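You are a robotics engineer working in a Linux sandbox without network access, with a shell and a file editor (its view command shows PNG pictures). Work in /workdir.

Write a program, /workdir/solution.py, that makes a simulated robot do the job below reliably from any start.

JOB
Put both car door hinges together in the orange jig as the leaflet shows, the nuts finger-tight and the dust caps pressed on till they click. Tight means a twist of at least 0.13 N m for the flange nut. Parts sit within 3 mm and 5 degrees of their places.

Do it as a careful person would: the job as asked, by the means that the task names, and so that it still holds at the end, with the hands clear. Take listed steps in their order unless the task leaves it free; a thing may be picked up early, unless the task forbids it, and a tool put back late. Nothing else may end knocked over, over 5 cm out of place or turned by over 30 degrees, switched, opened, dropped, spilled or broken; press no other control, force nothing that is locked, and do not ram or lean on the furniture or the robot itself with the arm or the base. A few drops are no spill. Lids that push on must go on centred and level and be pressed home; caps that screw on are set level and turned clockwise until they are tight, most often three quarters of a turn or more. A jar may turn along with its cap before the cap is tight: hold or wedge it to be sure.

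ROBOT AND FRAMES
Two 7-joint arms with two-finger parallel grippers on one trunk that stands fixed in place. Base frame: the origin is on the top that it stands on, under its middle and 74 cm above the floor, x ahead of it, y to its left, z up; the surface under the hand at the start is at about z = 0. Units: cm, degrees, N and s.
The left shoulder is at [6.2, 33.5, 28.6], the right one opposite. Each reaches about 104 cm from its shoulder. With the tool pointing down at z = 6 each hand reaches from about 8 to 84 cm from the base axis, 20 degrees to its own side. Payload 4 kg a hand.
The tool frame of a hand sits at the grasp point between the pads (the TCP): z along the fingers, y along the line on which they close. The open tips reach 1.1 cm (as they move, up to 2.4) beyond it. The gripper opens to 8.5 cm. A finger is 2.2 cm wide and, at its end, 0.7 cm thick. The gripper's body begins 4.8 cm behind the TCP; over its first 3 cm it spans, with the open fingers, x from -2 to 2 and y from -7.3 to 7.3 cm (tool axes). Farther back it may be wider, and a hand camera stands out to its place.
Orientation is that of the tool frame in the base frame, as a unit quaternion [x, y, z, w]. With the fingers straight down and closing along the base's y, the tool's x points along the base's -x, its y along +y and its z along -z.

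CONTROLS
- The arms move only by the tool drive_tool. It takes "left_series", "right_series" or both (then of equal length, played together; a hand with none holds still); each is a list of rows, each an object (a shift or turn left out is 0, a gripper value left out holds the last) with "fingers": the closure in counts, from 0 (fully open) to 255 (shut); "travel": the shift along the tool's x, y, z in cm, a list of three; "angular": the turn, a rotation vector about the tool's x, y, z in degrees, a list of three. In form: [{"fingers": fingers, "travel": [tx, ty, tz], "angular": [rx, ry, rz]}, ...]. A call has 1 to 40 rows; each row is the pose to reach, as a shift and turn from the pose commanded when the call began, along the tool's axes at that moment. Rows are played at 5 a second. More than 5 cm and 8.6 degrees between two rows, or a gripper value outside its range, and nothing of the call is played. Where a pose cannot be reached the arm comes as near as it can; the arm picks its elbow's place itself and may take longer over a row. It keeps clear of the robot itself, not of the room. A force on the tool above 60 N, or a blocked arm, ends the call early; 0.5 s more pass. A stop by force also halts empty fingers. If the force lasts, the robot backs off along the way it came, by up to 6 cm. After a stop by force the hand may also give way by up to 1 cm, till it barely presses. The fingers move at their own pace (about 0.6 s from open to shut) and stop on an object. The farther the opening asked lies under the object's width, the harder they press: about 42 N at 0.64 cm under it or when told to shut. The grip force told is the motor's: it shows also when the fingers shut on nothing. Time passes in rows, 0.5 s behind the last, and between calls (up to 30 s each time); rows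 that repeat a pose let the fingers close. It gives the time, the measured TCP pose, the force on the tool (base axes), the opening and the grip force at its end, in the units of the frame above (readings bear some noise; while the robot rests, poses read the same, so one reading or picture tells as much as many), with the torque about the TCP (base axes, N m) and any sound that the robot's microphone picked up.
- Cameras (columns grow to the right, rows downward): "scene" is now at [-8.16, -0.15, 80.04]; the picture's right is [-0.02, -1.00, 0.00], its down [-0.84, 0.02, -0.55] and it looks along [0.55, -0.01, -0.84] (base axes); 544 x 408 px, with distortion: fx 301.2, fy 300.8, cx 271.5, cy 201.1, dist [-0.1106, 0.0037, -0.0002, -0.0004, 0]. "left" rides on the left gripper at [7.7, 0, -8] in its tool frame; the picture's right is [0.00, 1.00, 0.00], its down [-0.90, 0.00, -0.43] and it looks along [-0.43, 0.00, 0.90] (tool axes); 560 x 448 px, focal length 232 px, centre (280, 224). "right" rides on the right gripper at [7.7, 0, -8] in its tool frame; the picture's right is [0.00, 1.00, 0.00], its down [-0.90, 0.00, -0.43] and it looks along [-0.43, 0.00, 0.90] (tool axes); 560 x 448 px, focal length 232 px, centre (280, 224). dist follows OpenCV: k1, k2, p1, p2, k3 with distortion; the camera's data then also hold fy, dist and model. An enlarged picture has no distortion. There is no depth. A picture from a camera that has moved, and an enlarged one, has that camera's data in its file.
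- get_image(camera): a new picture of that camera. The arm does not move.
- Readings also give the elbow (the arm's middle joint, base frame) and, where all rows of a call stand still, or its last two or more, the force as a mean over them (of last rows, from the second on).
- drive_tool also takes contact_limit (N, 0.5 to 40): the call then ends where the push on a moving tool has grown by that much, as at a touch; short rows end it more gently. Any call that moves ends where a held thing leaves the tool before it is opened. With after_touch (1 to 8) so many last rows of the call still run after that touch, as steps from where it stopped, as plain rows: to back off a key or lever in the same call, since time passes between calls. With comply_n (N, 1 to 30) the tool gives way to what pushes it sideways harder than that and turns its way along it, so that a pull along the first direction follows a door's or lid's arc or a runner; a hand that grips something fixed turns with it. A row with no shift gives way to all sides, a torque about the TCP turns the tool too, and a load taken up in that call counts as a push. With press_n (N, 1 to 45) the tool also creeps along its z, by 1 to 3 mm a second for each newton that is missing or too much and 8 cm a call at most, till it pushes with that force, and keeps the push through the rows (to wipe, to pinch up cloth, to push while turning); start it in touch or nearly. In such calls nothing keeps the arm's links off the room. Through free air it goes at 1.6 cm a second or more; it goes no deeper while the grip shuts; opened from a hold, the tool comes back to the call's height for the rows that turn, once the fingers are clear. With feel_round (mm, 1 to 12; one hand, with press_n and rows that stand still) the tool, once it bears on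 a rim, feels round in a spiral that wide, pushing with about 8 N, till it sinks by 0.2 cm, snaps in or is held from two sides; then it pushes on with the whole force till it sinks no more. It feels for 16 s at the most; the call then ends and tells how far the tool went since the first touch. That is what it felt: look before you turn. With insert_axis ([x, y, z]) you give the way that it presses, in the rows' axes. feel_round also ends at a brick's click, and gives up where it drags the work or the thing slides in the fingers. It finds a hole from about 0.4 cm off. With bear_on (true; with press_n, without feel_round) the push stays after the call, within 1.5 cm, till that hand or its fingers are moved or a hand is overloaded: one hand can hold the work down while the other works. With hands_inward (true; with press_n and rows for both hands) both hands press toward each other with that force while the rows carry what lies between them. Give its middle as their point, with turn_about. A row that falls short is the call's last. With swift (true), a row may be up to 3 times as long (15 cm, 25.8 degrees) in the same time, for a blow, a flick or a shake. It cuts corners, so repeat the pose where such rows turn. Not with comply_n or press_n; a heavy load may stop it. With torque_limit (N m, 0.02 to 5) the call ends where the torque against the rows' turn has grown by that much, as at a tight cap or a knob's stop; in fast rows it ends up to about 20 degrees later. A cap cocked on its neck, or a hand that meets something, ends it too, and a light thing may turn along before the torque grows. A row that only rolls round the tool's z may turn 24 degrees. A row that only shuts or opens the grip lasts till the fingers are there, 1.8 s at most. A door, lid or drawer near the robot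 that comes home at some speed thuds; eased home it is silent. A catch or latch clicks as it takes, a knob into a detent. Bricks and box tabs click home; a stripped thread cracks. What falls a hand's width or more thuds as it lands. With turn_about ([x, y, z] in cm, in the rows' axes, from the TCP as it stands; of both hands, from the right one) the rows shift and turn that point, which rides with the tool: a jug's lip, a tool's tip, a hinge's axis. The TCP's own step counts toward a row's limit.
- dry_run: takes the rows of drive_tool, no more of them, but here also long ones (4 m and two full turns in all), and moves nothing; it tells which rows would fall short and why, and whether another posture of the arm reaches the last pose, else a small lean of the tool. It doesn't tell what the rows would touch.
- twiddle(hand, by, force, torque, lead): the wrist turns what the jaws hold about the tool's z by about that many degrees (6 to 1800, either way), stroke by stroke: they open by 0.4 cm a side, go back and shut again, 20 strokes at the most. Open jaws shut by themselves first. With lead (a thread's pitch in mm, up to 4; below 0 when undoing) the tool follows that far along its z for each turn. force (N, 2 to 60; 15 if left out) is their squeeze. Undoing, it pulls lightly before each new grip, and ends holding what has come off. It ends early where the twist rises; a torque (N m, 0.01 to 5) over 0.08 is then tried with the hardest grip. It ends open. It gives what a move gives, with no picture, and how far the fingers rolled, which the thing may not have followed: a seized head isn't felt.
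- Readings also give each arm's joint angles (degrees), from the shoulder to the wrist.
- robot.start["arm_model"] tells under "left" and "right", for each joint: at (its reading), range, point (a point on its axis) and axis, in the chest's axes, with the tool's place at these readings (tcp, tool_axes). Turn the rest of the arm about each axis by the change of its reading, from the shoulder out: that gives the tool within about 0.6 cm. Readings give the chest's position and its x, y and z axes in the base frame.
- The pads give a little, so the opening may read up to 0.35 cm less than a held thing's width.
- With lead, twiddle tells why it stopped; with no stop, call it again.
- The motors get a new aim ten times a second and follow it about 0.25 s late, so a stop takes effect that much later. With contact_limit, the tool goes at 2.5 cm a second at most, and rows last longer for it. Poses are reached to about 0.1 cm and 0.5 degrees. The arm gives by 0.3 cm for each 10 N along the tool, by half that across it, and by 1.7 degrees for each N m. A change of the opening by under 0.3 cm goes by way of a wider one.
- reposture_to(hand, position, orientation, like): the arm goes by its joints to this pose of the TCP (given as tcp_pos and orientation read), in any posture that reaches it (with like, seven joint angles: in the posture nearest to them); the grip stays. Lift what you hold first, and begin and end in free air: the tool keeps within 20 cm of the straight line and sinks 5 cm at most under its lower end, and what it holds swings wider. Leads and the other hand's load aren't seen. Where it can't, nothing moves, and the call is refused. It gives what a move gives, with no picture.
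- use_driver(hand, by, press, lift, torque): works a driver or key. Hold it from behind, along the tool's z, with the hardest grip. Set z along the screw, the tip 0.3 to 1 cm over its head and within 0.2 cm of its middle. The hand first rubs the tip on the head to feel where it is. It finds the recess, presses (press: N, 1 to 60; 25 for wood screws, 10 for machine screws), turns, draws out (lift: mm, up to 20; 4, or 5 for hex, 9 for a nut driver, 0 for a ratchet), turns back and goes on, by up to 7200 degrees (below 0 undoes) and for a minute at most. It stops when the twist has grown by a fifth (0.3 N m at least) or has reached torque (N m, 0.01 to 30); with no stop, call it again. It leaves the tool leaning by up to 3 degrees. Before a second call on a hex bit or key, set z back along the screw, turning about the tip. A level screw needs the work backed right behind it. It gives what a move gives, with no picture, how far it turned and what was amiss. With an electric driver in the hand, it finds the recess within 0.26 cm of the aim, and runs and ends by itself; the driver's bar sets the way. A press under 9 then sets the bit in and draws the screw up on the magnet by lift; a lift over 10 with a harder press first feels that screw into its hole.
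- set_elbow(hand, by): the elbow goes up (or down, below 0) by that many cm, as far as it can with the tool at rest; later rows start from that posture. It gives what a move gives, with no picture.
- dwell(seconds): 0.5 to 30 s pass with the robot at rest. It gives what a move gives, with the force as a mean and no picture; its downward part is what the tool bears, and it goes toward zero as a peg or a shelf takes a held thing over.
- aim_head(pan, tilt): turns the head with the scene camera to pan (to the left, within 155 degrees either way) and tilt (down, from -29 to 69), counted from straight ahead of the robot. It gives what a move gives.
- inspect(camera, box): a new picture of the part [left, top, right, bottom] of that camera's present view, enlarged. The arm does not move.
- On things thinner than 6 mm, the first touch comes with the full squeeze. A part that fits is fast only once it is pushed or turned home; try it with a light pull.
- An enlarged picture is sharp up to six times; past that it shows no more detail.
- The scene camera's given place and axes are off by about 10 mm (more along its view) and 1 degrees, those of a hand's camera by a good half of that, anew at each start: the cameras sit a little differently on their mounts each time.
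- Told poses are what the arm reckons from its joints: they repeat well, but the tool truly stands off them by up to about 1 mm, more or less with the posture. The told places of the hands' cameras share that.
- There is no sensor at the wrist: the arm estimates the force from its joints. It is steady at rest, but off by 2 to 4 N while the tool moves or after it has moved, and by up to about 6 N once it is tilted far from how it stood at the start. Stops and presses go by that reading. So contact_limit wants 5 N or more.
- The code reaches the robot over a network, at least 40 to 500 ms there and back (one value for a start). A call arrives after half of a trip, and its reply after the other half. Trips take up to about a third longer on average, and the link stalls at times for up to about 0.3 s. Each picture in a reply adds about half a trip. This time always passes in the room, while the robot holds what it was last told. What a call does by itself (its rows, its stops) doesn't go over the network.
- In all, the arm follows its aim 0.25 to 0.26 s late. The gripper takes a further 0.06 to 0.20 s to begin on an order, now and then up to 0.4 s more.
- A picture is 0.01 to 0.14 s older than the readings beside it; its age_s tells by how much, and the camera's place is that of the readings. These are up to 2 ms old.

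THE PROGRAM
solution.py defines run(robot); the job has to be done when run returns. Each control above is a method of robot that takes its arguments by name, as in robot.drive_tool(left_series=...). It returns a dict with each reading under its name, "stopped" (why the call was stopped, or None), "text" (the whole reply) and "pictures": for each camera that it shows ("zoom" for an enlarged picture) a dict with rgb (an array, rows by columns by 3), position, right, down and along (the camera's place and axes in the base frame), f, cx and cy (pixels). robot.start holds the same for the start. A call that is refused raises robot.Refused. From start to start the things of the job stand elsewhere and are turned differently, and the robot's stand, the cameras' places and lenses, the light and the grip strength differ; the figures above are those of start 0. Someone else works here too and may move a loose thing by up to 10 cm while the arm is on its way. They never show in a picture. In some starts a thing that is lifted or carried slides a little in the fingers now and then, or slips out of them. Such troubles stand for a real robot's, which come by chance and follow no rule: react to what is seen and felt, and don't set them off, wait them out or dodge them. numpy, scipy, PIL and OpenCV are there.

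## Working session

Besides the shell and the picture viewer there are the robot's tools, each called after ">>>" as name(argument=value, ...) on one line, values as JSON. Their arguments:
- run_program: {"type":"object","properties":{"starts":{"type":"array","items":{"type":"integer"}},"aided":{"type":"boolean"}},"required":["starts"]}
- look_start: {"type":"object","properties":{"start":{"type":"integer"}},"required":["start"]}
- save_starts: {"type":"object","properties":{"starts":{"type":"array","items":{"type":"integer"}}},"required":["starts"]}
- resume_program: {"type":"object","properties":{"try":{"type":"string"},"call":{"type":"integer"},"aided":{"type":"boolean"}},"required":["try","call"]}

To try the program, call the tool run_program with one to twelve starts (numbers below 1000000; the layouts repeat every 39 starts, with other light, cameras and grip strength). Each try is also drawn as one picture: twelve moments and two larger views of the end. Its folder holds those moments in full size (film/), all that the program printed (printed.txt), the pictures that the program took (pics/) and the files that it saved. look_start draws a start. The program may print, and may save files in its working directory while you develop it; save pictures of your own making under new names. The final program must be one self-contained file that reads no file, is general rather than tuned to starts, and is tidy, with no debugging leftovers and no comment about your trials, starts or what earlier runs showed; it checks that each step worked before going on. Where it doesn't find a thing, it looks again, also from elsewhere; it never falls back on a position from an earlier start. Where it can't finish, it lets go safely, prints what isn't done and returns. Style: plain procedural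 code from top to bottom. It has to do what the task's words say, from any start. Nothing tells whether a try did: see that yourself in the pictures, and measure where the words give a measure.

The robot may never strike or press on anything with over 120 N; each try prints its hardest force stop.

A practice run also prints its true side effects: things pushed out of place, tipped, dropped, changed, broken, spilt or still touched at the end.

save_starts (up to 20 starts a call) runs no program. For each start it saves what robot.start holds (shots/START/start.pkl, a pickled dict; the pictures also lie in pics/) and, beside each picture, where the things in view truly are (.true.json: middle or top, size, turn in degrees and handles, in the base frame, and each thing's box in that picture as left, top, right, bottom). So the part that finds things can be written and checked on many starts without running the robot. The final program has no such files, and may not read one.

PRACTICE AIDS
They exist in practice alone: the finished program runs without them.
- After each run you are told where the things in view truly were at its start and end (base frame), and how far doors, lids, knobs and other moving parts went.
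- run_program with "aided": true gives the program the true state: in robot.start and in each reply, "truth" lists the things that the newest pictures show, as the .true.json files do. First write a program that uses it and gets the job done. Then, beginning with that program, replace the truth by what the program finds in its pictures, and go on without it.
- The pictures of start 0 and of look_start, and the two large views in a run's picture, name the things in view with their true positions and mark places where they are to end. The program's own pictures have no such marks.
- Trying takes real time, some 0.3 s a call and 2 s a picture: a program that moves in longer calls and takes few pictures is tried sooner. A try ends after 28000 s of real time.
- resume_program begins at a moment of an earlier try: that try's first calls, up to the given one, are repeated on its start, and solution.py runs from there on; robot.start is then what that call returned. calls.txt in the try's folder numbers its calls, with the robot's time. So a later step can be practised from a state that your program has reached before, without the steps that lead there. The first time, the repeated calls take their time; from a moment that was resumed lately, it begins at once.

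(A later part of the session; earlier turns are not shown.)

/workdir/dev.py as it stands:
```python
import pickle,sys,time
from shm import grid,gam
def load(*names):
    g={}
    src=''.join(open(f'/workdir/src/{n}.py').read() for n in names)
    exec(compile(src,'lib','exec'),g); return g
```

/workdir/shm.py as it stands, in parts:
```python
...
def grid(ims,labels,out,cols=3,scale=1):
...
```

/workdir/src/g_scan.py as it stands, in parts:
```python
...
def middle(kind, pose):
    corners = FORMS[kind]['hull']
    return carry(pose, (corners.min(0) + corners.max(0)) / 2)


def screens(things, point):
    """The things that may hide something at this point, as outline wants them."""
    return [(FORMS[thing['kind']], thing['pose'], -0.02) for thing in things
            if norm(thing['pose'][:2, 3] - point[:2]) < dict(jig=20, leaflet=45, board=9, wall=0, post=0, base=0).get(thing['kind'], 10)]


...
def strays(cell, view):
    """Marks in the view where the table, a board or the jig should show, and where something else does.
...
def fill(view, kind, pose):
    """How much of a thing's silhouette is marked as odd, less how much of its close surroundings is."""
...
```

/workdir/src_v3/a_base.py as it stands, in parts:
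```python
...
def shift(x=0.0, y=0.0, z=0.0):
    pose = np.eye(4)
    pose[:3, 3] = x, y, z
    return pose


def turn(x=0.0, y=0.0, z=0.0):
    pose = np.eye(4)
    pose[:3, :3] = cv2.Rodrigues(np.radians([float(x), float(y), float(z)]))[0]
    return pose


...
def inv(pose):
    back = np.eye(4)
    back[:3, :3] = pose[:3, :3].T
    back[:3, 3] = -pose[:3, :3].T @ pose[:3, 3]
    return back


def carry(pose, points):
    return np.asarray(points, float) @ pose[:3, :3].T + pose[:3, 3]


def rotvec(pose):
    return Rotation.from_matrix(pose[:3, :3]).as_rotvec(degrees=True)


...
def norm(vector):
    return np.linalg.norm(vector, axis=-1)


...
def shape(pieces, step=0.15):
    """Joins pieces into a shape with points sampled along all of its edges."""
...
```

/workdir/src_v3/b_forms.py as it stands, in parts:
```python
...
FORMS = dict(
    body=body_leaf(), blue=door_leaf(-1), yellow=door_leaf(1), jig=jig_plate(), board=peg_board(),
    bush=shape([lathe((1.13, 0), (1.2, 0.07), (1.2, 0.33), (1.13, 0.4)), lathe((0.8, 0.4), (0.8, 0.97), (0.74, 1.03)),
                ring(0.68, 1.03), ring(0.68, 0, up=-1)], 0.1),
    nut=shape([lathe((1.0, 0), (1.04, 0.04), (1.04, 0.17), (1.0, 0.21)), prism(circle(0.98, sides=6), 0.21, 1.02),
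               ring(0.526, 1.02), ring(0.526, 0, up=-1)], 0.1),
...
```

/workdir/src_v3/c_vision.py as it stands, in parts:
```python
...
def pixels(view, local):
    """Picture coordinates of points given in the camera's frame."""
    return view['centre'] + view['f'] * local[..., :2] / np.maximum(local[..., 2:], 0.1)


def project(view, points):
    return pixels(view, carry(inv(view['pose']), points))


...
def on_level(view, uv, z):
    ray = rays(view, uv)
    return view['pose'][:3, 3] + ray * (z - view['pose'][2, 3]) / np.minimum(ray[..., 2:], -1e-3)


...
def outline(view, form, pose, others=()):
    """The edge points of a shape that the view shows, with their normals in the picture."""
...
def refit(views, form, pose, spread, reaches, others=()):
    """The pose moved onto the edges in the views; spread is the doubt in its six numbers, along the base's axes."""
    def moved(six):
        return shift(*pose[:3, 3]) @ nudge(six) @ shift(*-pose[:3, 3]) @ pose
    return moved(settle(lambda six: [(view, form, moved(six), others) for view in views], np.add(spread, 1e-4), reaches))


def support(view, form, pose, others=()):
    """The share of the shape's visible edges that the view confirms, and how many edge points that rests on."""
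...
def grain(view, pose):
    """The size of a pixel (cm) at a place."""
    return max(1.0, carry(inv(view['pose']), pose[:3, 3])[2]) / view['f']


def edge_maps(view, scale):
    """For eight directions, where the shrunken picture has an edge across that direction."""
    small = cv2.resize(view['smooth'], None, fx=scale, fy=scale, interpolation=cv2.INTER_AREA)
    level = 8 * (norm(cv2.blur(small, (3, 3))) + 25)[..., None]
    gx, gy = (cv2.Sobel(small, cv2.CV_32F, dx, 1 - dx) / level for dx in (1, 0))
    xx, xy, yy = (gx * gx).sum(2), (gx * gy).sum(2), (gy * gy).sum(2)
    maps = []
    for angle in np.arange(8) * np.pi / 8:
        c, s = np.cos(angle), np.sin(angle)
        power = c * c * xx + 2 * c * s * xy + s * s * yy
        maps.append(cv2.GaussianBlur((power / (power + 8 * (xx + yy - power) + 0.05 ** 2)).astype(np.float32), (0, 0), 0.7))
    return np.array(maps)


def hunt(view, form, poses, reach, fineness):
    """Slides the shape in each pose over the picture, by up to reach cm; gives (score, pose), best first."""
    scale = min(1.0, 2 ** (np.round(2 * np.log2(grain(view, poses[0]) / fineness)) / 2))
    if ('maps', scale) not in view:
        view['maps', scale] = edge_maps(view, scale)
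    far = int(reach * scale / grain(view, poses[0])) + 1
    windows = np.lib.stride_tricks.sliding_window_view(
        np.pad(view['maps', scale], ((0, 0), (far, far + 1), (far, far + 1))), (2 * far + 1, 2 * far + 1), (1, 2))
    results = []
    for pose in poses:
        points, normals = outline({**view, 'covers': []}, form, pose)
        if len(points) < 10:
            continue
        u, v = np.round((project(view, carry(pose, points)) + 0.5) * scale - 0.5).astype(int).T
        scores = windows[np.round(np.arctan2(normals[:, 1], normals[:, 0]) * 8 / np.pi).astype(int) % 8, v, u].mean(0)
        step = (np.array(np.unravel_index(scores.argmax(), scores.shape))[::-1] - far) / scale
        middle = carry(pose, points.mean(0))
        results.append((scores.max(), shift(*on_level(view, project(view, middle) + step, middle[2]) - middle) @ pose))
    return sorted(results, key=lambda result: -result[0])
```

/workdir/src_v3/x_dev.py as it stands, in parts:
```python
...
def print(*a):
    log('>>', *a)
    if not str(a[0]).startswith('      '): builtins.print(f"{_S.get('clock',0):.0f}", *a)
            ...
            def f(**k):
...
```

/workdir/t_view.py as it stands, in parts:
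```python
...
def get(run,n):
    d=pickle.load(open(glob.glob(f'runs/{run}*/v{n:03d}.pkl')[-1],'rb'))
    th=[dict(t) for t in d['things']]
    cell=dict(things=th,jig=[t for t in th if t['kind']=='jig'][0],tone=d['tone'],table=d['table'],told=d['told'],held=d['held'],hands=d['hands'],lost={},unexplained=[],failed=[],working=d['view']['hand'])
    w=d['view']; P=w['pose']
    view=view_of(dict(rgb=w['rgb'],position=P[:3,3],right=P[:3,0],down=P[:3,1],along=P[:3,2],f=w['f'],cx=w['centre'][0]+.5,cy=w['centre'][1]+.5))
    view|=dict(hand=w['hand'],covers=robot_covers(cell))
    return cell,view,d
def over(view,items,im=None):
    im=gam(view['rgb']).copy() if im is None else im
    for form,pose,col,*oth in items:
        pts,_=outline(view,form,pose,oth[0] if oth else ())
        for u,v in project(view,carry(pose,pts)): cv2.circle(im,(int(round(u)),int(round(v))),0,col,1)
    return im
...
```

View /tmp/m.png

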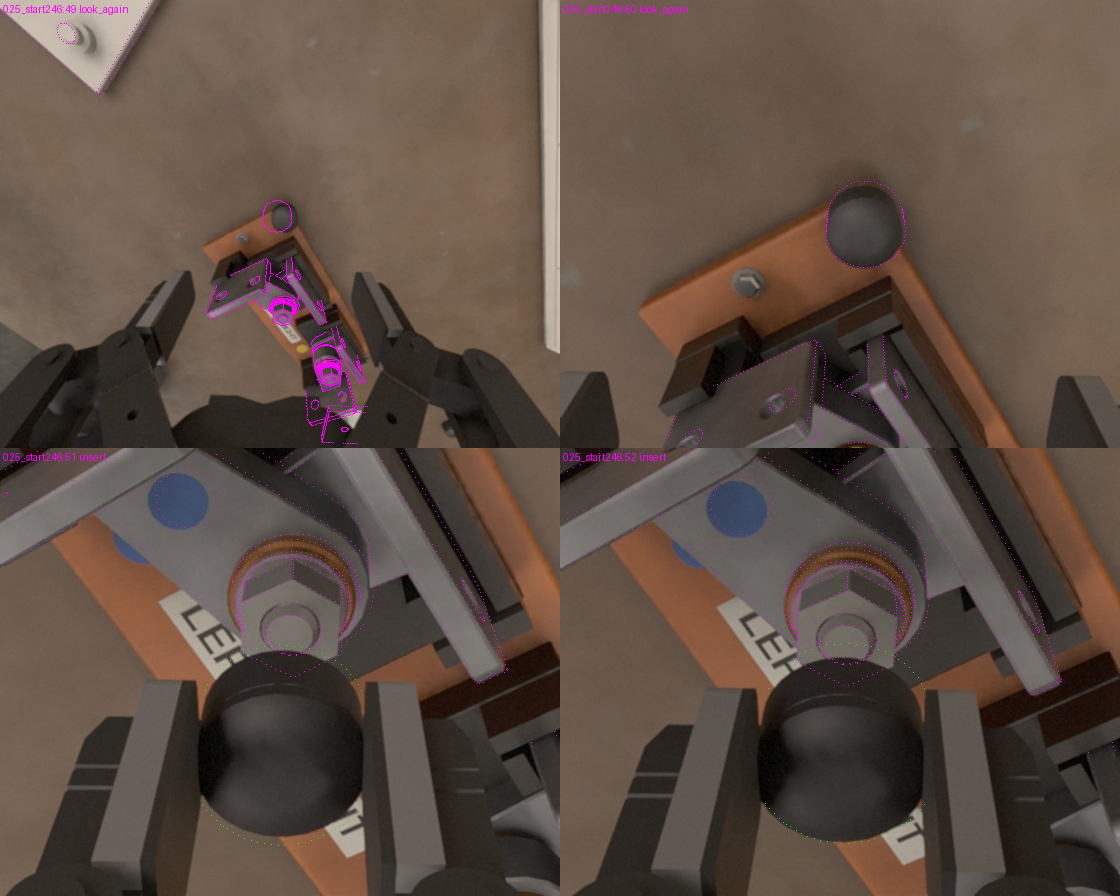

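```bash
cd /workdir && export OMP_NUM_THREADS=1 OPENBLAS_NUM_THREADS=1 && cp -r src src_v4 && cat > t_tum.py <<'EOF'
from t_view import *
ALL=[shift() for _ in range(4000)]
R=Rotation.random(4000,random_state=1).as_matrix()
def downs(n):
    k=np.arange(n)+.5; z=1-2*k/n; a=k*2.39996
    return [turn(y=np.degrees(np.arccos(c)))@turn(z=np.degrees(b)) for c,b in zip(z,a)]
def tumbled(cell,view,kind,spot,reach,nd=120,dy=15,fin=0.3,K=60):
    form=FORMS[kind]; t0=time.time()
    place=shift(*on_level(view,project(view,spot),2.8)); c=shift(*-middle(kind,np.eye(4)))
    ranked=hunt(view,form,[place@turn(z=yaw)@d@c for d in downs(nd) for yaw in range(0,360,dy)],reach,fin)
    t1=time.time(); fits=[]
    others=screens(cell['things'],spot); fine=grain(view,place)
    for k,(s,pose) in enumerate(ranked[:K]):
        pose=refit([view],form,pose,(.6,.6,1,10,10,10),(.4,.3,.2,.12,.08))
        sh,cnt=support(view,form,pose)
        fits.append((sh,k,pose))
    fits.sort(key=lambda f:-f[0]); out=[]
    for sh,k,pose in fits[:8]:
        pose=refit([view],form,pose,(.3,.3,.6,5,5,5),(.15,.08,fine,.7*fine),others)
        out.append((support(view,form,pose,others)[0],k,pose,sh))
    out.sort(key=lambda f:-f[0])
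    print(f'{t1-t0:.1f} {time.time()-t1:.1f}',[(round(o[0],2),o[1],round(o[3],2)) for o in out[:6]],middle(kind,out[0][2]).round(2),out[0][2][2,:3].round(2))
    return out[0][2]
if __name__=='__main__':
    ims=[];lab=[]
    for n in (15,16,17,20,21,28):
        cell,view,d=get('025_start263',n)
        cell['things']=[t for t in cell['things'] if t['kind']!='body' or 'side' in t or t['pose'][1,3]>15]
        P=strays(cell,view); area,patch=min(P,key=lambda p:norm(p[1].mean(0)-(25,2,0))-p[0]/5)
        spot,size=(patch.min(0)+patch.max(0))/2,norm(np.ptp(patch,axis=0))/2
        print(n,round(area,1),spot.round(1),round(size,1),end=' ')
        pose=tumbled(cell,view,'body',spot,3)
        im=gam(view['rgb']).copy(); st,bare,odd=view['marks']
        m=cv2.resize(odd.astype(np.uint8),None,fx=st,fy=st,interpolation=0)[:im.shape[0],:im.shape[1]]>0; im[m,1]=np.minimum(255,im[m,1].astype(int)+50)
        ims.append(over(view,[(FORMS['body'],pose,(255,0,255))],im)); lab.append(str(n))
    grid(ims,lab,'/tmp/m.png',3,1)
EOF
python3 t_tum.py
```

```text
15 9.5 [23.3  2.2  0. ] 3.0 2.8 1.4 [(np.float64(0.44), 18, np.float64(0.44)), (np.float64(0.44), 14, np.float64(0.44)), (np.float64(0.43), 40, np.float64(0.44)), (np.float64(0.43), 46, np.float64(0.43)), (np.float64(0.43), 2, np.float64(0.44)), (np.float64(0.42), 58, np.float64(0.43))] [24.75 -1.    2.85] [-0.74  0.08 -0.66]
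16 5.3 [24.3  2.3  0. ] 2.9 3.1 1.7 [(np.float64(0.49), 18, np.float64(0.49)), (np.float64(0.45), 1, np.float64(0.45)), (np.float64(0.45), 57, np.float64(0.4)), (np.float64(0.44), 49, np.float64(0.46)), (np.float64(0.4), 15, np.float64(0.43)), (np.float64(0.4), 32, np.float64(0.4))] [25.54  1.79  2.5 ] [-0.85  0.52  0.04]
17 10.6 [20.9  1.3  0. ] 3.6 3.3 1.7 [(np.float64(0.42), 50, np.float64(0.42)), (np.float64(0.42), 7, np.float64(0.42)), (np.float64(0.41), 14, np.float64(0.39)), (np.float64(0.39), 22, np.float64(0.38)), (np.float64(0.38), 9, np.float64(0.35)), (np.float64(0.37), 31, np.float64(0.35))] [26.11  1.21  3.45] [ 0.51  0.36 -0.78]
20 6.6 [23.3  3.3  0. ] 3.3 3.7 2.0 [(np.float64(0.51), 6, np.float64(0.5)), (np.float64(0.48), 47, np.float64(0.43)), (np.float64(0.46), 59, np.float64(0.44)), (np.float64(0.44), 46, np.float64(0.45)), (np.float64(0.43), 4, np.float64(0.46)), (np.float64(0.42), 1, np.float64(0.43))] [25.45  2.41  1.35] [-0.85  0.47  0.22]
21 4.3 [24.3  3.3  0. ] 3.0 3.4 1.9 [(np.float64(0.57), 29, np.float64(0.48)), (np.float64(0.48), 22, np.float64(0.41)), (np.float64(0.46), 18, np.float64(0.39)), (np.float64(0.43), 43, np.float64(0.42)), (np.float64(0.43), 53, np.float64(0.43)), (np.float64(0.41), 3, np.float64(0.44))] [25.45  2.72  1.08] [-0.84  0.48  0.26]
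28 1.7 [23.7  1.6  0. ] 1.3 2.9 2.0 [(np.float64(0.47), 3, np.float64(0.47)), (np.float64(0.47), 0, np.float64(0.47)), (np.float64(0.46), 18, np.float64(0.47)), (np.float64(0.41), 2, np.float64(0.47)), (np.float64(0.4), 4, np.float64(0.44)), (np.float64(0.39), 5, np.float64(0.39))] [25.03  2.46  2.34] [-0.8   0.59  0.07]
```

View /tmp/m.png

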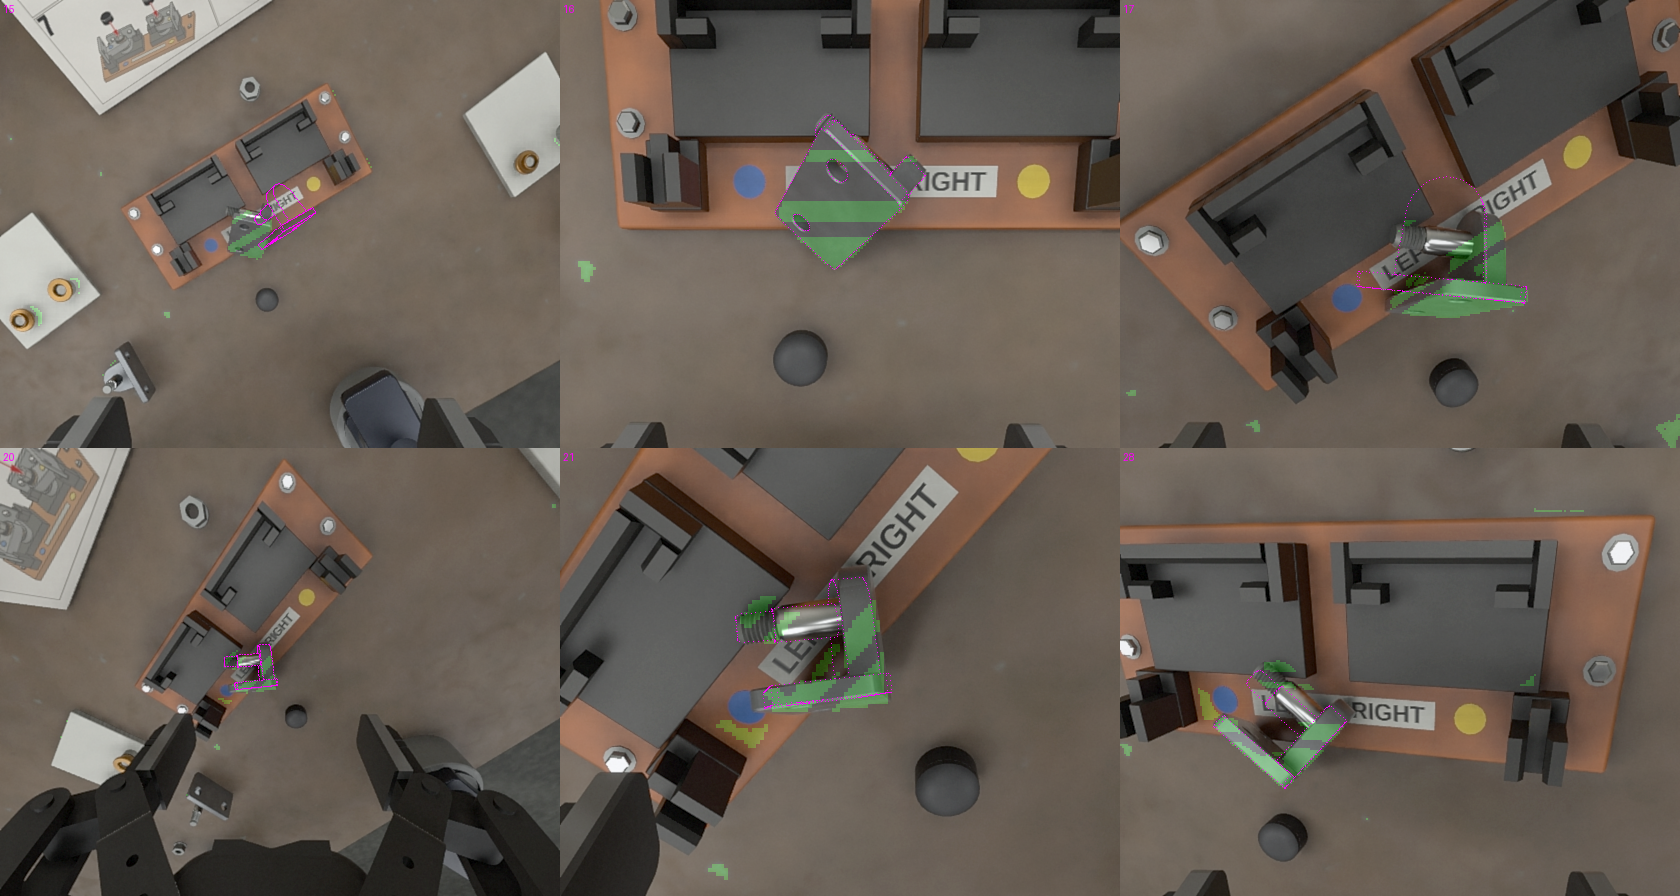

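```bash
cd /workdir && export OMP_NUM_THREADS=1 OPENBLAS_NUM_THREADS=1 && python3 - <<'EOF'
import re
p='src/c_vision.py'; s=open(p).read()
i=s.index('def hunt(view')
s=s[:i]+'''def shrinkage(view, pose, fineness):
    """By how much to shrink the picture so that a pixel at this place is about fineness cm."""
    return min(1.0, 2 ** (np.round(2 * np.log2(grain(view, pose) / fineness)) / 2))


def slidings(view, form, poses, scale, far):
    """For each pose, the shape's edge points and how well they fit when slid over the shrunken picture by up to far pixels."""
    if ('maps', scale) not in view:
        view['maps', scale] = edge_maps(view, scale)
    windows = np.lib.stride_tricks.sliding_window_view(
        np.pad(view['maps', scale], ((0, 0), (far, far + 1), (far, far + 1))), (2 * far + 1, 2 * far + 1), (1, 2))
    for pose in poses:
        points, normals = outline({**view, 'covers': []}, form, pose)
        u, v = np.round((project(view, carry(pose, points)) + 0.5) * scale - 0.5).astype(int).T
        ways = np.round(np.arctan2(normals[:, 1], normals[:, 0]) * 8 / np.pi).astype(int) % 8
        yield points, windows[ways, v, u].sum(0) / max(len(points), 10)


def hunt(view, form, poses, reach, fineness):
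    """Slides the shape in each pose over the picture, by up to reach cm; gives (score, pose), best first."""
    scale = shrinkage(view, poses[0], fineness)
    far = int(reach * scale / grain(view, poses[0])) + 1
    results = []
    for pose, (points, scores) in zip(poses, slidings(view, form, poses, scale, far)):
        if len(points) < 10:
            results.append((0.0, pose))
            continue
        step = (np.array(np.unravel_index(scores.argmax(), scores.shape))[::-1] - far) / scale
        centre = carry(pose, points.mean(0))
        results.append((scores.max(), shift(*on_level(view, project(view, centre) + step, centre[2]) - centre) @ pose))
    return sorted(results, key=lambda result: -result[0])


def hunt_in_space(views, form, poses, centre, offsets, fineness):
    """Like hunt, in several views at once: the shape, posed round the centre, is tried at each of the offsets."""
    scales = [shrinkage(view, shift(*centre), fineness) for view in views]
    steps = [np.round((project(view, centre + offsets) - project(view, centre)) * scale).astype(int) for view, scale in zip(views, scales)]
    far = int(np.abs(steps).max())
    places = [(step + far) @ (1, 2 * far + 1) for step in steps]
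    results = []
    for pose, *slid in zip(poses, *(slidings(view, form, poses, scale, far) for view, scale in zip(views, scales))):
        scores = sum(scores.ravel()[place] for (_, scores), place in zip(slid, places))
        results.append((scores.max(), shift(*offsets[scores.argmax()]) @ pose))
    return sorted(results, key=lambda result: -result[0])
'''
open(p,'w').write(s)
EOF
cat > t_tum.py <<'EOF'
from t_view import *
def downs(n):
    k=np.arange(n)+.5; z=1-2*k/n; a=k*2.39996
    return [turn(y=np.degrees(np.arccos(c)))@turn(z=np.degrees(b)) for c,b in zip(z,a)]
def lattice(reach,high,step):
    return np.stack(np.meshgrid(*[np.arange(-r,r+.01,step) for r in (reach,reach,high)]),-1).reshape(-1,3)
def tumbled(cell,views,kind,spot,nd=120,dy=15,fin=0.3,K=40):
    form=FORMS[kind]; t0=time.time()
    centre=spot+(0,0,3); c=shift(*-middle(kind,np.eye(4)))
    ranked=hunt_in_space(views,form,[shift(*centre)@turn(z=yaw)@d@c for d in downs(nd) for yaw in range(0,360,dy)],centre,lattice(4.5,2.1,fin),fin)
    t1=time.time(); fits=[]
    others=screens(cell['things'],spot); fine=grain(views[0],shift(*centre))
    for k,(s,pose) in enumerate(ranked[:K]):
        pose=refit(views,form,pose,(.5,.5,.5,10,10,10),(.4,.3,.2,.12,.08))
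        fits.append((np.mean([support(v,form,pose)[0] for v in views]),k,pose))
    fits.sort(key=lambda f:-f[0]); out=[]
    for sh,k,pose in fits[:6]:
        pose=refit(views,form,pose,(.3,.3,.3,5,5,5),(.15,.08,fine,.7*fine),others)
        out.append((np.mean([support(v,form,pose,others)[0] for v in views]),k,pose,sh))
    out.sort(key=lambda f:-f[0])
    print(f'{t1-t0:.1f} {time.time()-t1:.1f}',' '.join(f'{o[0]:.2f}#{o[1]}' for o in out[:6]),'|',' '.join(f'{f[0]:.2f}' for f in fits[6:40:4]),middle(kind,out[0][2]).round(2),out[0][2][2,:3].round(2),[round(fill(v,kind,out[0][2]),2) for v in views])
    return out[0][2]
if __name__=='__main__':
    ims=[];lab=[]
    for ns in ((16,17,28),(23,24,21),(16,21),(17,28)):
        views=[]
        for n in ns:
            cell,view,d=get('025_start263',n)
            cell['things']=[t for t in cell['things'] if t['kind']!='body' or 'side' in t or t['pose'][1,3]>15]
            strays(cell,view); views.append(view)
        pose=tumbled(cell,views,'body',np.array([23.3,2.2,0]))
        if len(ims)<6: ims+=[over(view,[(FORMS['body'],pose,(255,0,255))]) for view in views]; lab+=[str(n) for n in ns]
    grid(ims,lab,'/tmp/m.png',3,1)
EOF
python3 t_tum.py
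```

```text
12.0 4.0 0.47#0 0.33#39 0.31#34 0.29#22 0.24#36 0.24#5 | 0.26 0.24 0.24 0.23 0.22 0.22 0.21 0.20 0.19 [25.55  1.77  2.88] [-0.86  0.5   0.04] [np.float64(0.86), np.float64(0.87), np.float64(0.75)]
12.4 3.3 0.33#28 0.33#34 0.32#8 0.31#0 0.29#38 0.29#17 | 0.28 0.27 0.26 0.25 0.23 0.21 0.20 0.20 0.18 [25.06  1.2   1.88] [ 0.83  0.56 -0.07] [np.float64(0.84), np.float64(0.45), np.float64(0.42)]
8.2 2.4 0.32#33 0.32#0 0.31#29 0.30#31 0.30#32 0.29#15 | 0.30 0.29 0.26 0.25 0.25 0.24 0.21 0.20 0.18 [27.79 -1.87  3.3 ] [-0.06  0.19 -0.98] [np.float64(-0.03), np.float64(-0.23)]
7.7 2.3 0.48#0 0.38#6 0.36#25 0.32#7 0.32#16 0.31#13 | 0.30 0.28 0.26 0.25 0.25 0.24 0.23 0.19 0.19 [25.61  1.79  2.97] [-0.86  0.51  0.05] [np.float64(0.85), np.float64(0.77)]
```

View /tmp/m.png

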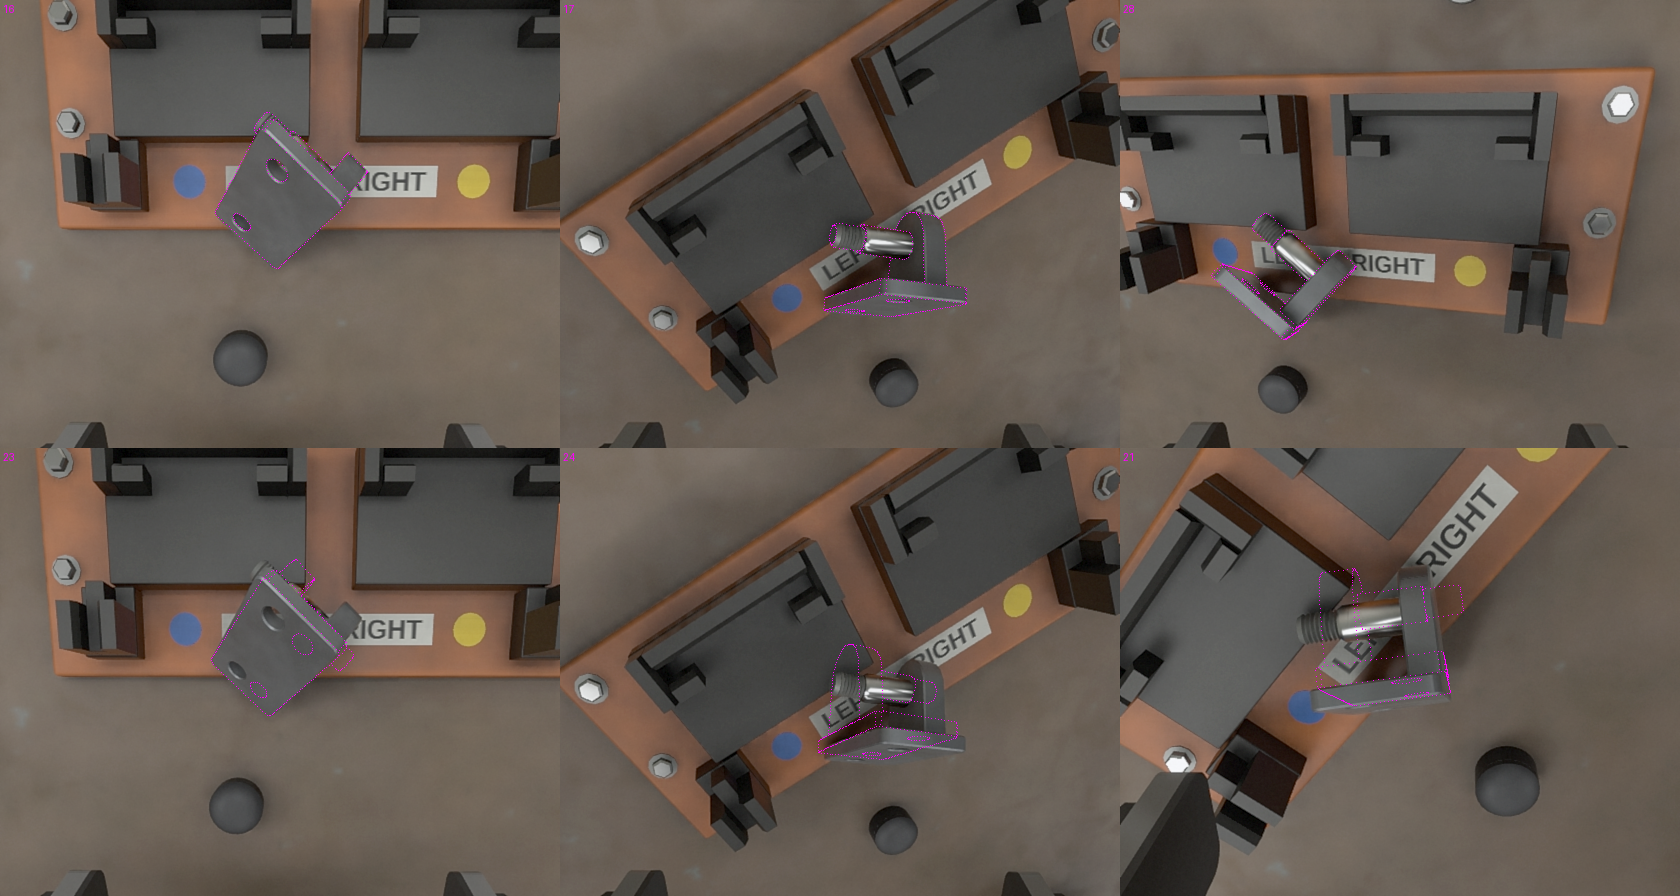

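```bash
cd /workdir && export OMP_NUM_THREADS=1 OPENBLAS_NUM_THREADS=1 && cat > t_tum.py <<'EOF'
from t_view import *
def downs(n):
    k=np.arange(n)+.5; z=1-2*k/n; a=k*2.39996
    return [turn(y=np.degrees(np.arccos(c)))@turn(z=np.degrees(b)) for c,b in zip(z,a)]
def lattice(reach,high,step):
    return np.stack(np.meshgrid(*[np.arange(-r,r+.01,step) for r in (reach,reach,high)]),-1).reshape(-1,3)
TRUE=None
def err(kind,p): return '' if TRUE is None else f"{norm(rotvec(inv(TRUE)@p)):.0f}/{norm(middle(kind,p)-middle(kind,TRUE)):.1f}"
def best(kind,r): 
    if TRUE is None: return ''
    k=[i for i,(s,p) in enumerate(r) if norm(rotvec(inv(TRUE)@p))<20 and norm(middle(kind,p)-middle(kind,TRUE))<1.2]
    return ' '.join(f"#{i}:{r[i][0]:.2f}:{err(kind,r[i][1])}" for i in k[:3])+f' top {r[0][0]:.2f}'
def tumbled(cell,views,kind,spot,nd=120,dy=15,fin=0.3,K=40):
    form=FORMS[kind]; t0=time.time()
    centre=spot+(0,0,3); c=shift(*-middle(kind,np.eye(4)))
    ranked=hunt_in_space(views,form,[shift(*centre)@turn(z=yaw)@d@c for d in downs(nd) for yaw in range(0,360,dy)],centre,lattice(4.5,2.1,fin),fin)
    t1=time.time(); print('  coarse',best(kind,ranked))
    for keep,ang,f in ((60,8,0.2),(20,5,0.14),(8,2.5,0.1)):
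        new=[]
        for _,pose in ranked[:keep]:
            m=middle(kind,pose)
            new.append(hunt_in_space(views,form,[shift(*m)@turn(*sp)@shift(*-m)@pose for sp in lattice(ang,ang,ang)],m,lattice(4*f,4*f,f),f)[0])
        ranked=sorted(new,key=lambda r:-r[0]); print('  ',keep,best(kind,ranked))
    others=screens(cell['things'],spot); fine=grain(views[0],shift(*centre)); out=[]
    for k,(sh,pose) in enumerate(ranked[:6]):
        pose=refit(views,form,pose,(.3,.3,.3,5,5,5),(.15,.08,fine,.7*fine),others)
        out.append((np.mean([support(v,form,pose,others)[0] for v in views]),k,pose,sh))
    out.sort(key=lambda f:-f[0])
    print(f'{t1-t0:.1f} {time.time()-t1:.1f}',' '.join(f'{o[0]:.2f}#{o[1]}' for o in out[:6]),middle(kind,out[0][2]).round(2),out[0][2][2,:3].round(2),[float(round(fill(v,kind,out[0][2]),2)) for v in views])
    return out[0][2]
if __name__=='__main__':
    for ns in ((16,17,28),(23,24,21),(16,21),(17,28),(17,21)):
        views=[]
        for n in ns:
            cell,view,d=get('025_start263',n)
            cell['things']=[t for t in cell['things'] if t['kind']!='body' or 'side' in t or t['pose'][1,3]>15]
            strays(cell,view); views.append(view)
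        pose=tumbled(cell,views,'body',np.array([23.3,2.2,0]),fin=float(sys.argv[1]))
        if TRUE is None: TRUE=pose
EOF
python3 t_tum.py 0.3 > /tmp/a.txt & python3 t_tum.py 0.45 > /tmp/b.txt; wait; cat /tmp/a.txt; echo; cat /tmp/b.txt
```

```text
  coarse 
   60 
   20 
   8 
12.8 7.8 0.47#0 0.35#4 0.35#5 0.30#2 0.26#1 0.24#3 [25.56  1.77  2.89] [-0.86  0.5   0.04] [0.86, 0.87, 0.76]
  coarse #0:0.96:10/0.8 #19:0.89:18/0.5 #106:0.83:16/0.3 top 0.96
   60 #2:1.03:5/0.4 #10:0.97:7/0.1 #52:0.84:11/0.4 top 1.07
   20 #0:1.07:5/0.2 #1:1.06:3/0.2 top 1.07
   8 #0:1.17:1/0.0 #1:1.13:3/0.1 top 1.17
16.2 11.2 0.46#1 0.45#0 0.32#4 0.28#5 0.20#2 0.20#3 [25.54  1.77  2.85] [-0.86  0.51  0.05] [0.87, 0.85, 0.68]
  coarse #314:0.56:16/0.3 #445:0.54:18/0.7 #744:0.51:20/0.2 top 0.75
   60  top 0.77
   20  top 0.86
   8  top 0.87
11.1 5.8 0.41#1 0.40#0 0.37#4 0.33#5 0.33#2 0.27#3 [27.73 -3.36  4.39] [ 0.03  0.98 -0.18] [0.0, -0.2]
  coarse #0:0.80:10/0.5 #42:0.63:20/0.3 #149:0.59:13/0.8 top 0.80
   60 #0:0.76:5/0.2 #4:0.72:13/0.2 top 0.76
   20 #0:0.83:2/0.1 #1:0.77:7/0.4 #7:0.67:14/0.8 top 0.83
   8 #0:0.89:2/0.1 #1:0.86:3/0.0 top 0.89
10.6 6.9 0.48#0 0.47#1 0.36#3 0.34#2 0.33#5 0.31#4 [25.61  1.79  2.97] [-0.86  0.51  0.05] [0.84, 0.77]
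  coarse #1:0.67:10/0.5 #6:0.66:18/0.3 #14:0.63:20/0.6 top 0.67
   60 #2:0.69:7/0.4 #11:0.65:7/0.2 #14:0.63:10/0.5 top 0.73
   20 #0:0.76:5/0.2 #1:0.76:4/0.2 #3:0.72:8/0.1 top 0.76
   8 #0:0.78:2/0.2 #1:0.76:5/0.1 #2:0.75:4/0.1 top 0.78
11.0 6.8 0.48#0 0.48#1 0.40#2 0.35#3 0.34#4 0.30#5 [25.58  1.78  2.91] [-0.86  0.51  0.06] [0.86, 0.68]

  coarse 
   60 
   20 
   8 
11.5 8.4 0.46#0 0.36#3 0.34#4 0.28#1 0.25#2 0.22#5 [25.56  1.77  2.89] [-0.86  0.5   0.04] [0.87, 0.86, 0.76]
  coarse #232:0.82:10/0.8 #254:0.81:18/0.8 #931:0.73:13/1.1 top 0.99
   60  top 1.07
   20  top 1.05
   8  top 1.06
11.8 9.4 0.32#2 0.30#4 0.29#5 0.24#1 0.24#3 0.20#0 [27.5  -2.24 -0.28] [-0.14  0.39 -0.91] [-0.1, -0.04, -0.11]
  coarse  top 0.76
   60  top 0.74
   20  top 0.79
   8  top 0.81
8.3 5.3 0.42#1 0.37#0 0.36#3 0.35#5 0.32#2 0.32#4 [25.71 -3.63 -0.23] [0.31 0.95 0.05] [-0.01, 0.0]
  coarse #305:0.58:18/0.3 #482:0.56:17/0.7 #802:0.53:13/0.7 top 0.74
   60 #0:0.72:17/1.1 top 0.72
   20 #2:0.68:11/0.7 top 0.71
   8 #0:0.71:9/0.7 top 0.71
6.0 5.9 0.35#5 0.34#3 0.33#4 0.32#1 0.28#0 0.27#2 [25.13 -1.03  3.17] [ 0.   -0.24 -0.97] [-0.03, 0.18]
  coarse #641:0.52:13/1.1 #1037:0.50:17/0.7 top 0.68
   60  top 0.71
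   20  top 0.72
   8  top 0.70
7.5 5.6 0.31#2 0.31#4 0.30#1 0.27#5 0.26#3 0.24#0 [27.86  1.13  3.91] [ 0.15  0.44 -0.88] [-0.02, -0.17]
```

```bash
cd /workdir && export OMP_NUM_THREADS=1 OPENBLAS_NUM_THREADS=1 && python3 - <<'EOF'
p='src/c_vision.py'; s=open(p).read()
s=s.replace('''def edge_maps(view, scale):
    """For eight directions, where the shrunken picture has an edge across that direction."""''','''def map_cells(view, scale, points, normals):
    """Where edge points fall in the edge maps: the direction, the row and the column of each."""
    u, v = np.round((project(view, points) + 0.5) * scale - 0.5).astype(int).T
    return np.round(np.arctan2(normals[:, 1], normals[:, 0]) * 8 / np.pi).astype(int) % 8, v, u


def edge_maps(view, scale):
    """For eight directions, where the shrunken picture has an edge across that direction; edges marked as known are faded."""''')
s=s.replace('''    return np.array(maps)
''','''    known = np.zeros(np.add((8, *xx.shape), (0, 1, 1)), np.float32)
    for points, normals in view.get('known', ()):
        known[map_cells(view, scale, points, normals)] = 0.7
    return np.array(maps) * (1 - ndimage.maximum_filter(known, 3, mode='wrap')[:, :-1, :-1])
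''')
s=s.replace('''        u, v = np.round((project(view, carry(pose, points)) + 0.5) * scale - 0.5).astype(int).T
        ways = np.round(np.arctan2(normals[:, 1], normals[:, 0]) * 8 / np.pi).astype(int) % 8
        yield points, windows[ways, v, u].sum(0) / max(len(points), 10)
''','''        yield points, windows[map_cells(view, scale, carry(pose, points), normals)].sum(0) / max(len(points), 10)
''')
open(p,'w').write(s)
s=open('t_tum.py').read()
s=s.replace("strays(cell,view); views.append(view)","""strays(cell,view); views.append(view); view['known']=[]
            for f,P,_ in screens(cell['things'],np.array([23.3,2.2,0])):
                pts,nn=outline(view,f,P); view['known'].append((carry(P,pts),nn))""")
open('t_tum.py','w').write(s)
EOF
python3 t_tum.py 0.3 > /tmp/a.txt & python3 t_tum.py 0.45 > /tmp/b.txt; wait; grep -v "^   [0-9]" /tmp/a.txt; echo; grep -v "^   [0-9]" /tmp/b.txt
```

```text
  coarse 
13.8 9.4 0.47#0 0.47#1 0.45#2 0.38#3 0.37#5 0.37#4 [25.54  1.77  2.87] [-0.86  0.5   0.04] [0.86, 0.86, 0.77]
  coarse #0:0.74:10/0.3 #5:0.68:16/0.3 #15:0.65:18/1.1 top 0.74
13.8 8.2 0.47#0 0.46#2 0.46#1 0.46#5 0.44#3 0.38#4 [25.54  1.78  2.86] [-0.86  0.51  0.05] [0.86, 0.85, 0.68]
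  coarse #15:0.49:16/0.3 #80:0.45:20/0.7 #181:0.43:18/0.3 top 0.61
10.5 6.8 0.45#0 0.42#1 0.38#2 0.36#4 0.35#3 0.30#5 [25.56  1.79  2.8 ] [-0.86  0.51  0.04] [0.88, 0.7]
  coarse #1:0.56:10/0.5 #47:0.47:13/0.7 #105:0.45:20/0.9 top 0.59
9.6 6.2 0.47#1 0.46#0 0.38#2 0.38#5 0.32#4 0.32#3 [25.55  1.79  2.89] [-0.86  0.51  0.06] [0.86, 0.78]
  coarse #1:0.53:10/0.5 #2:0.53:20/0.7 #28:0.48:16/0.3 top 0.55
9.5 6.4 0.48#2 0.48#3 0.47#1 0.40#4 0.37#5 0.34#0 [25.58  1.78  2.91] [-0.86  0.51  0.06] [0.86, 0.68]

  coarse 
12.3 9.9 0.47#2 0.47#0 0.47#3 0.47#1 0.34#4 0.34#5 [25.55  1.77  2.88] [-0.86  0.5   0.04] [0.86, 0.87, 0.75]
  coarse #0:0.61:13/0.9 #11:0.57:10/0.5 #24:0.56:16/0.2 top 0.61
11.4 9.6 0.47#0 0.46#2 0.46#1 0.41#3 0.38#5 0.34#4 [25.54  1.78  2.85] [-0.86  0.51  0.04] [0.87, 0.85, 0.68]
  coarse #155:0.39:16/0.2 top 0.52
7.4 7.3 0.37#3 0.37#0 0.34#2 0.31#5 0.29#1 0.27#4 [24.48  1.8   0.18] [-0.95  0.15 -0.27] [0.45, 0.18]
  coarse #43:0.40:10/0.7 #113:0.38:17/0.8 top 0.47
7.3 6.5 0.48#0 0.38#1 0.31#3 0.29#2 0.29#5 0.28#4 [25.61  1.79  2.97] [-0.86  0.51  0.05] [0.84, 0.77]
  coarse #5:0.44:13/1.1 #182:0.39:10/0.8 #667:0.35:17/0.2 top 0.47
8.7 6.9 0.47#1 0.41#0 0.36#2 0.35#4 0.35#3 0.28#5 [25.53  1.76  2.81] [-0.86  0.51  0.07] [0.86, 0.69]
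```

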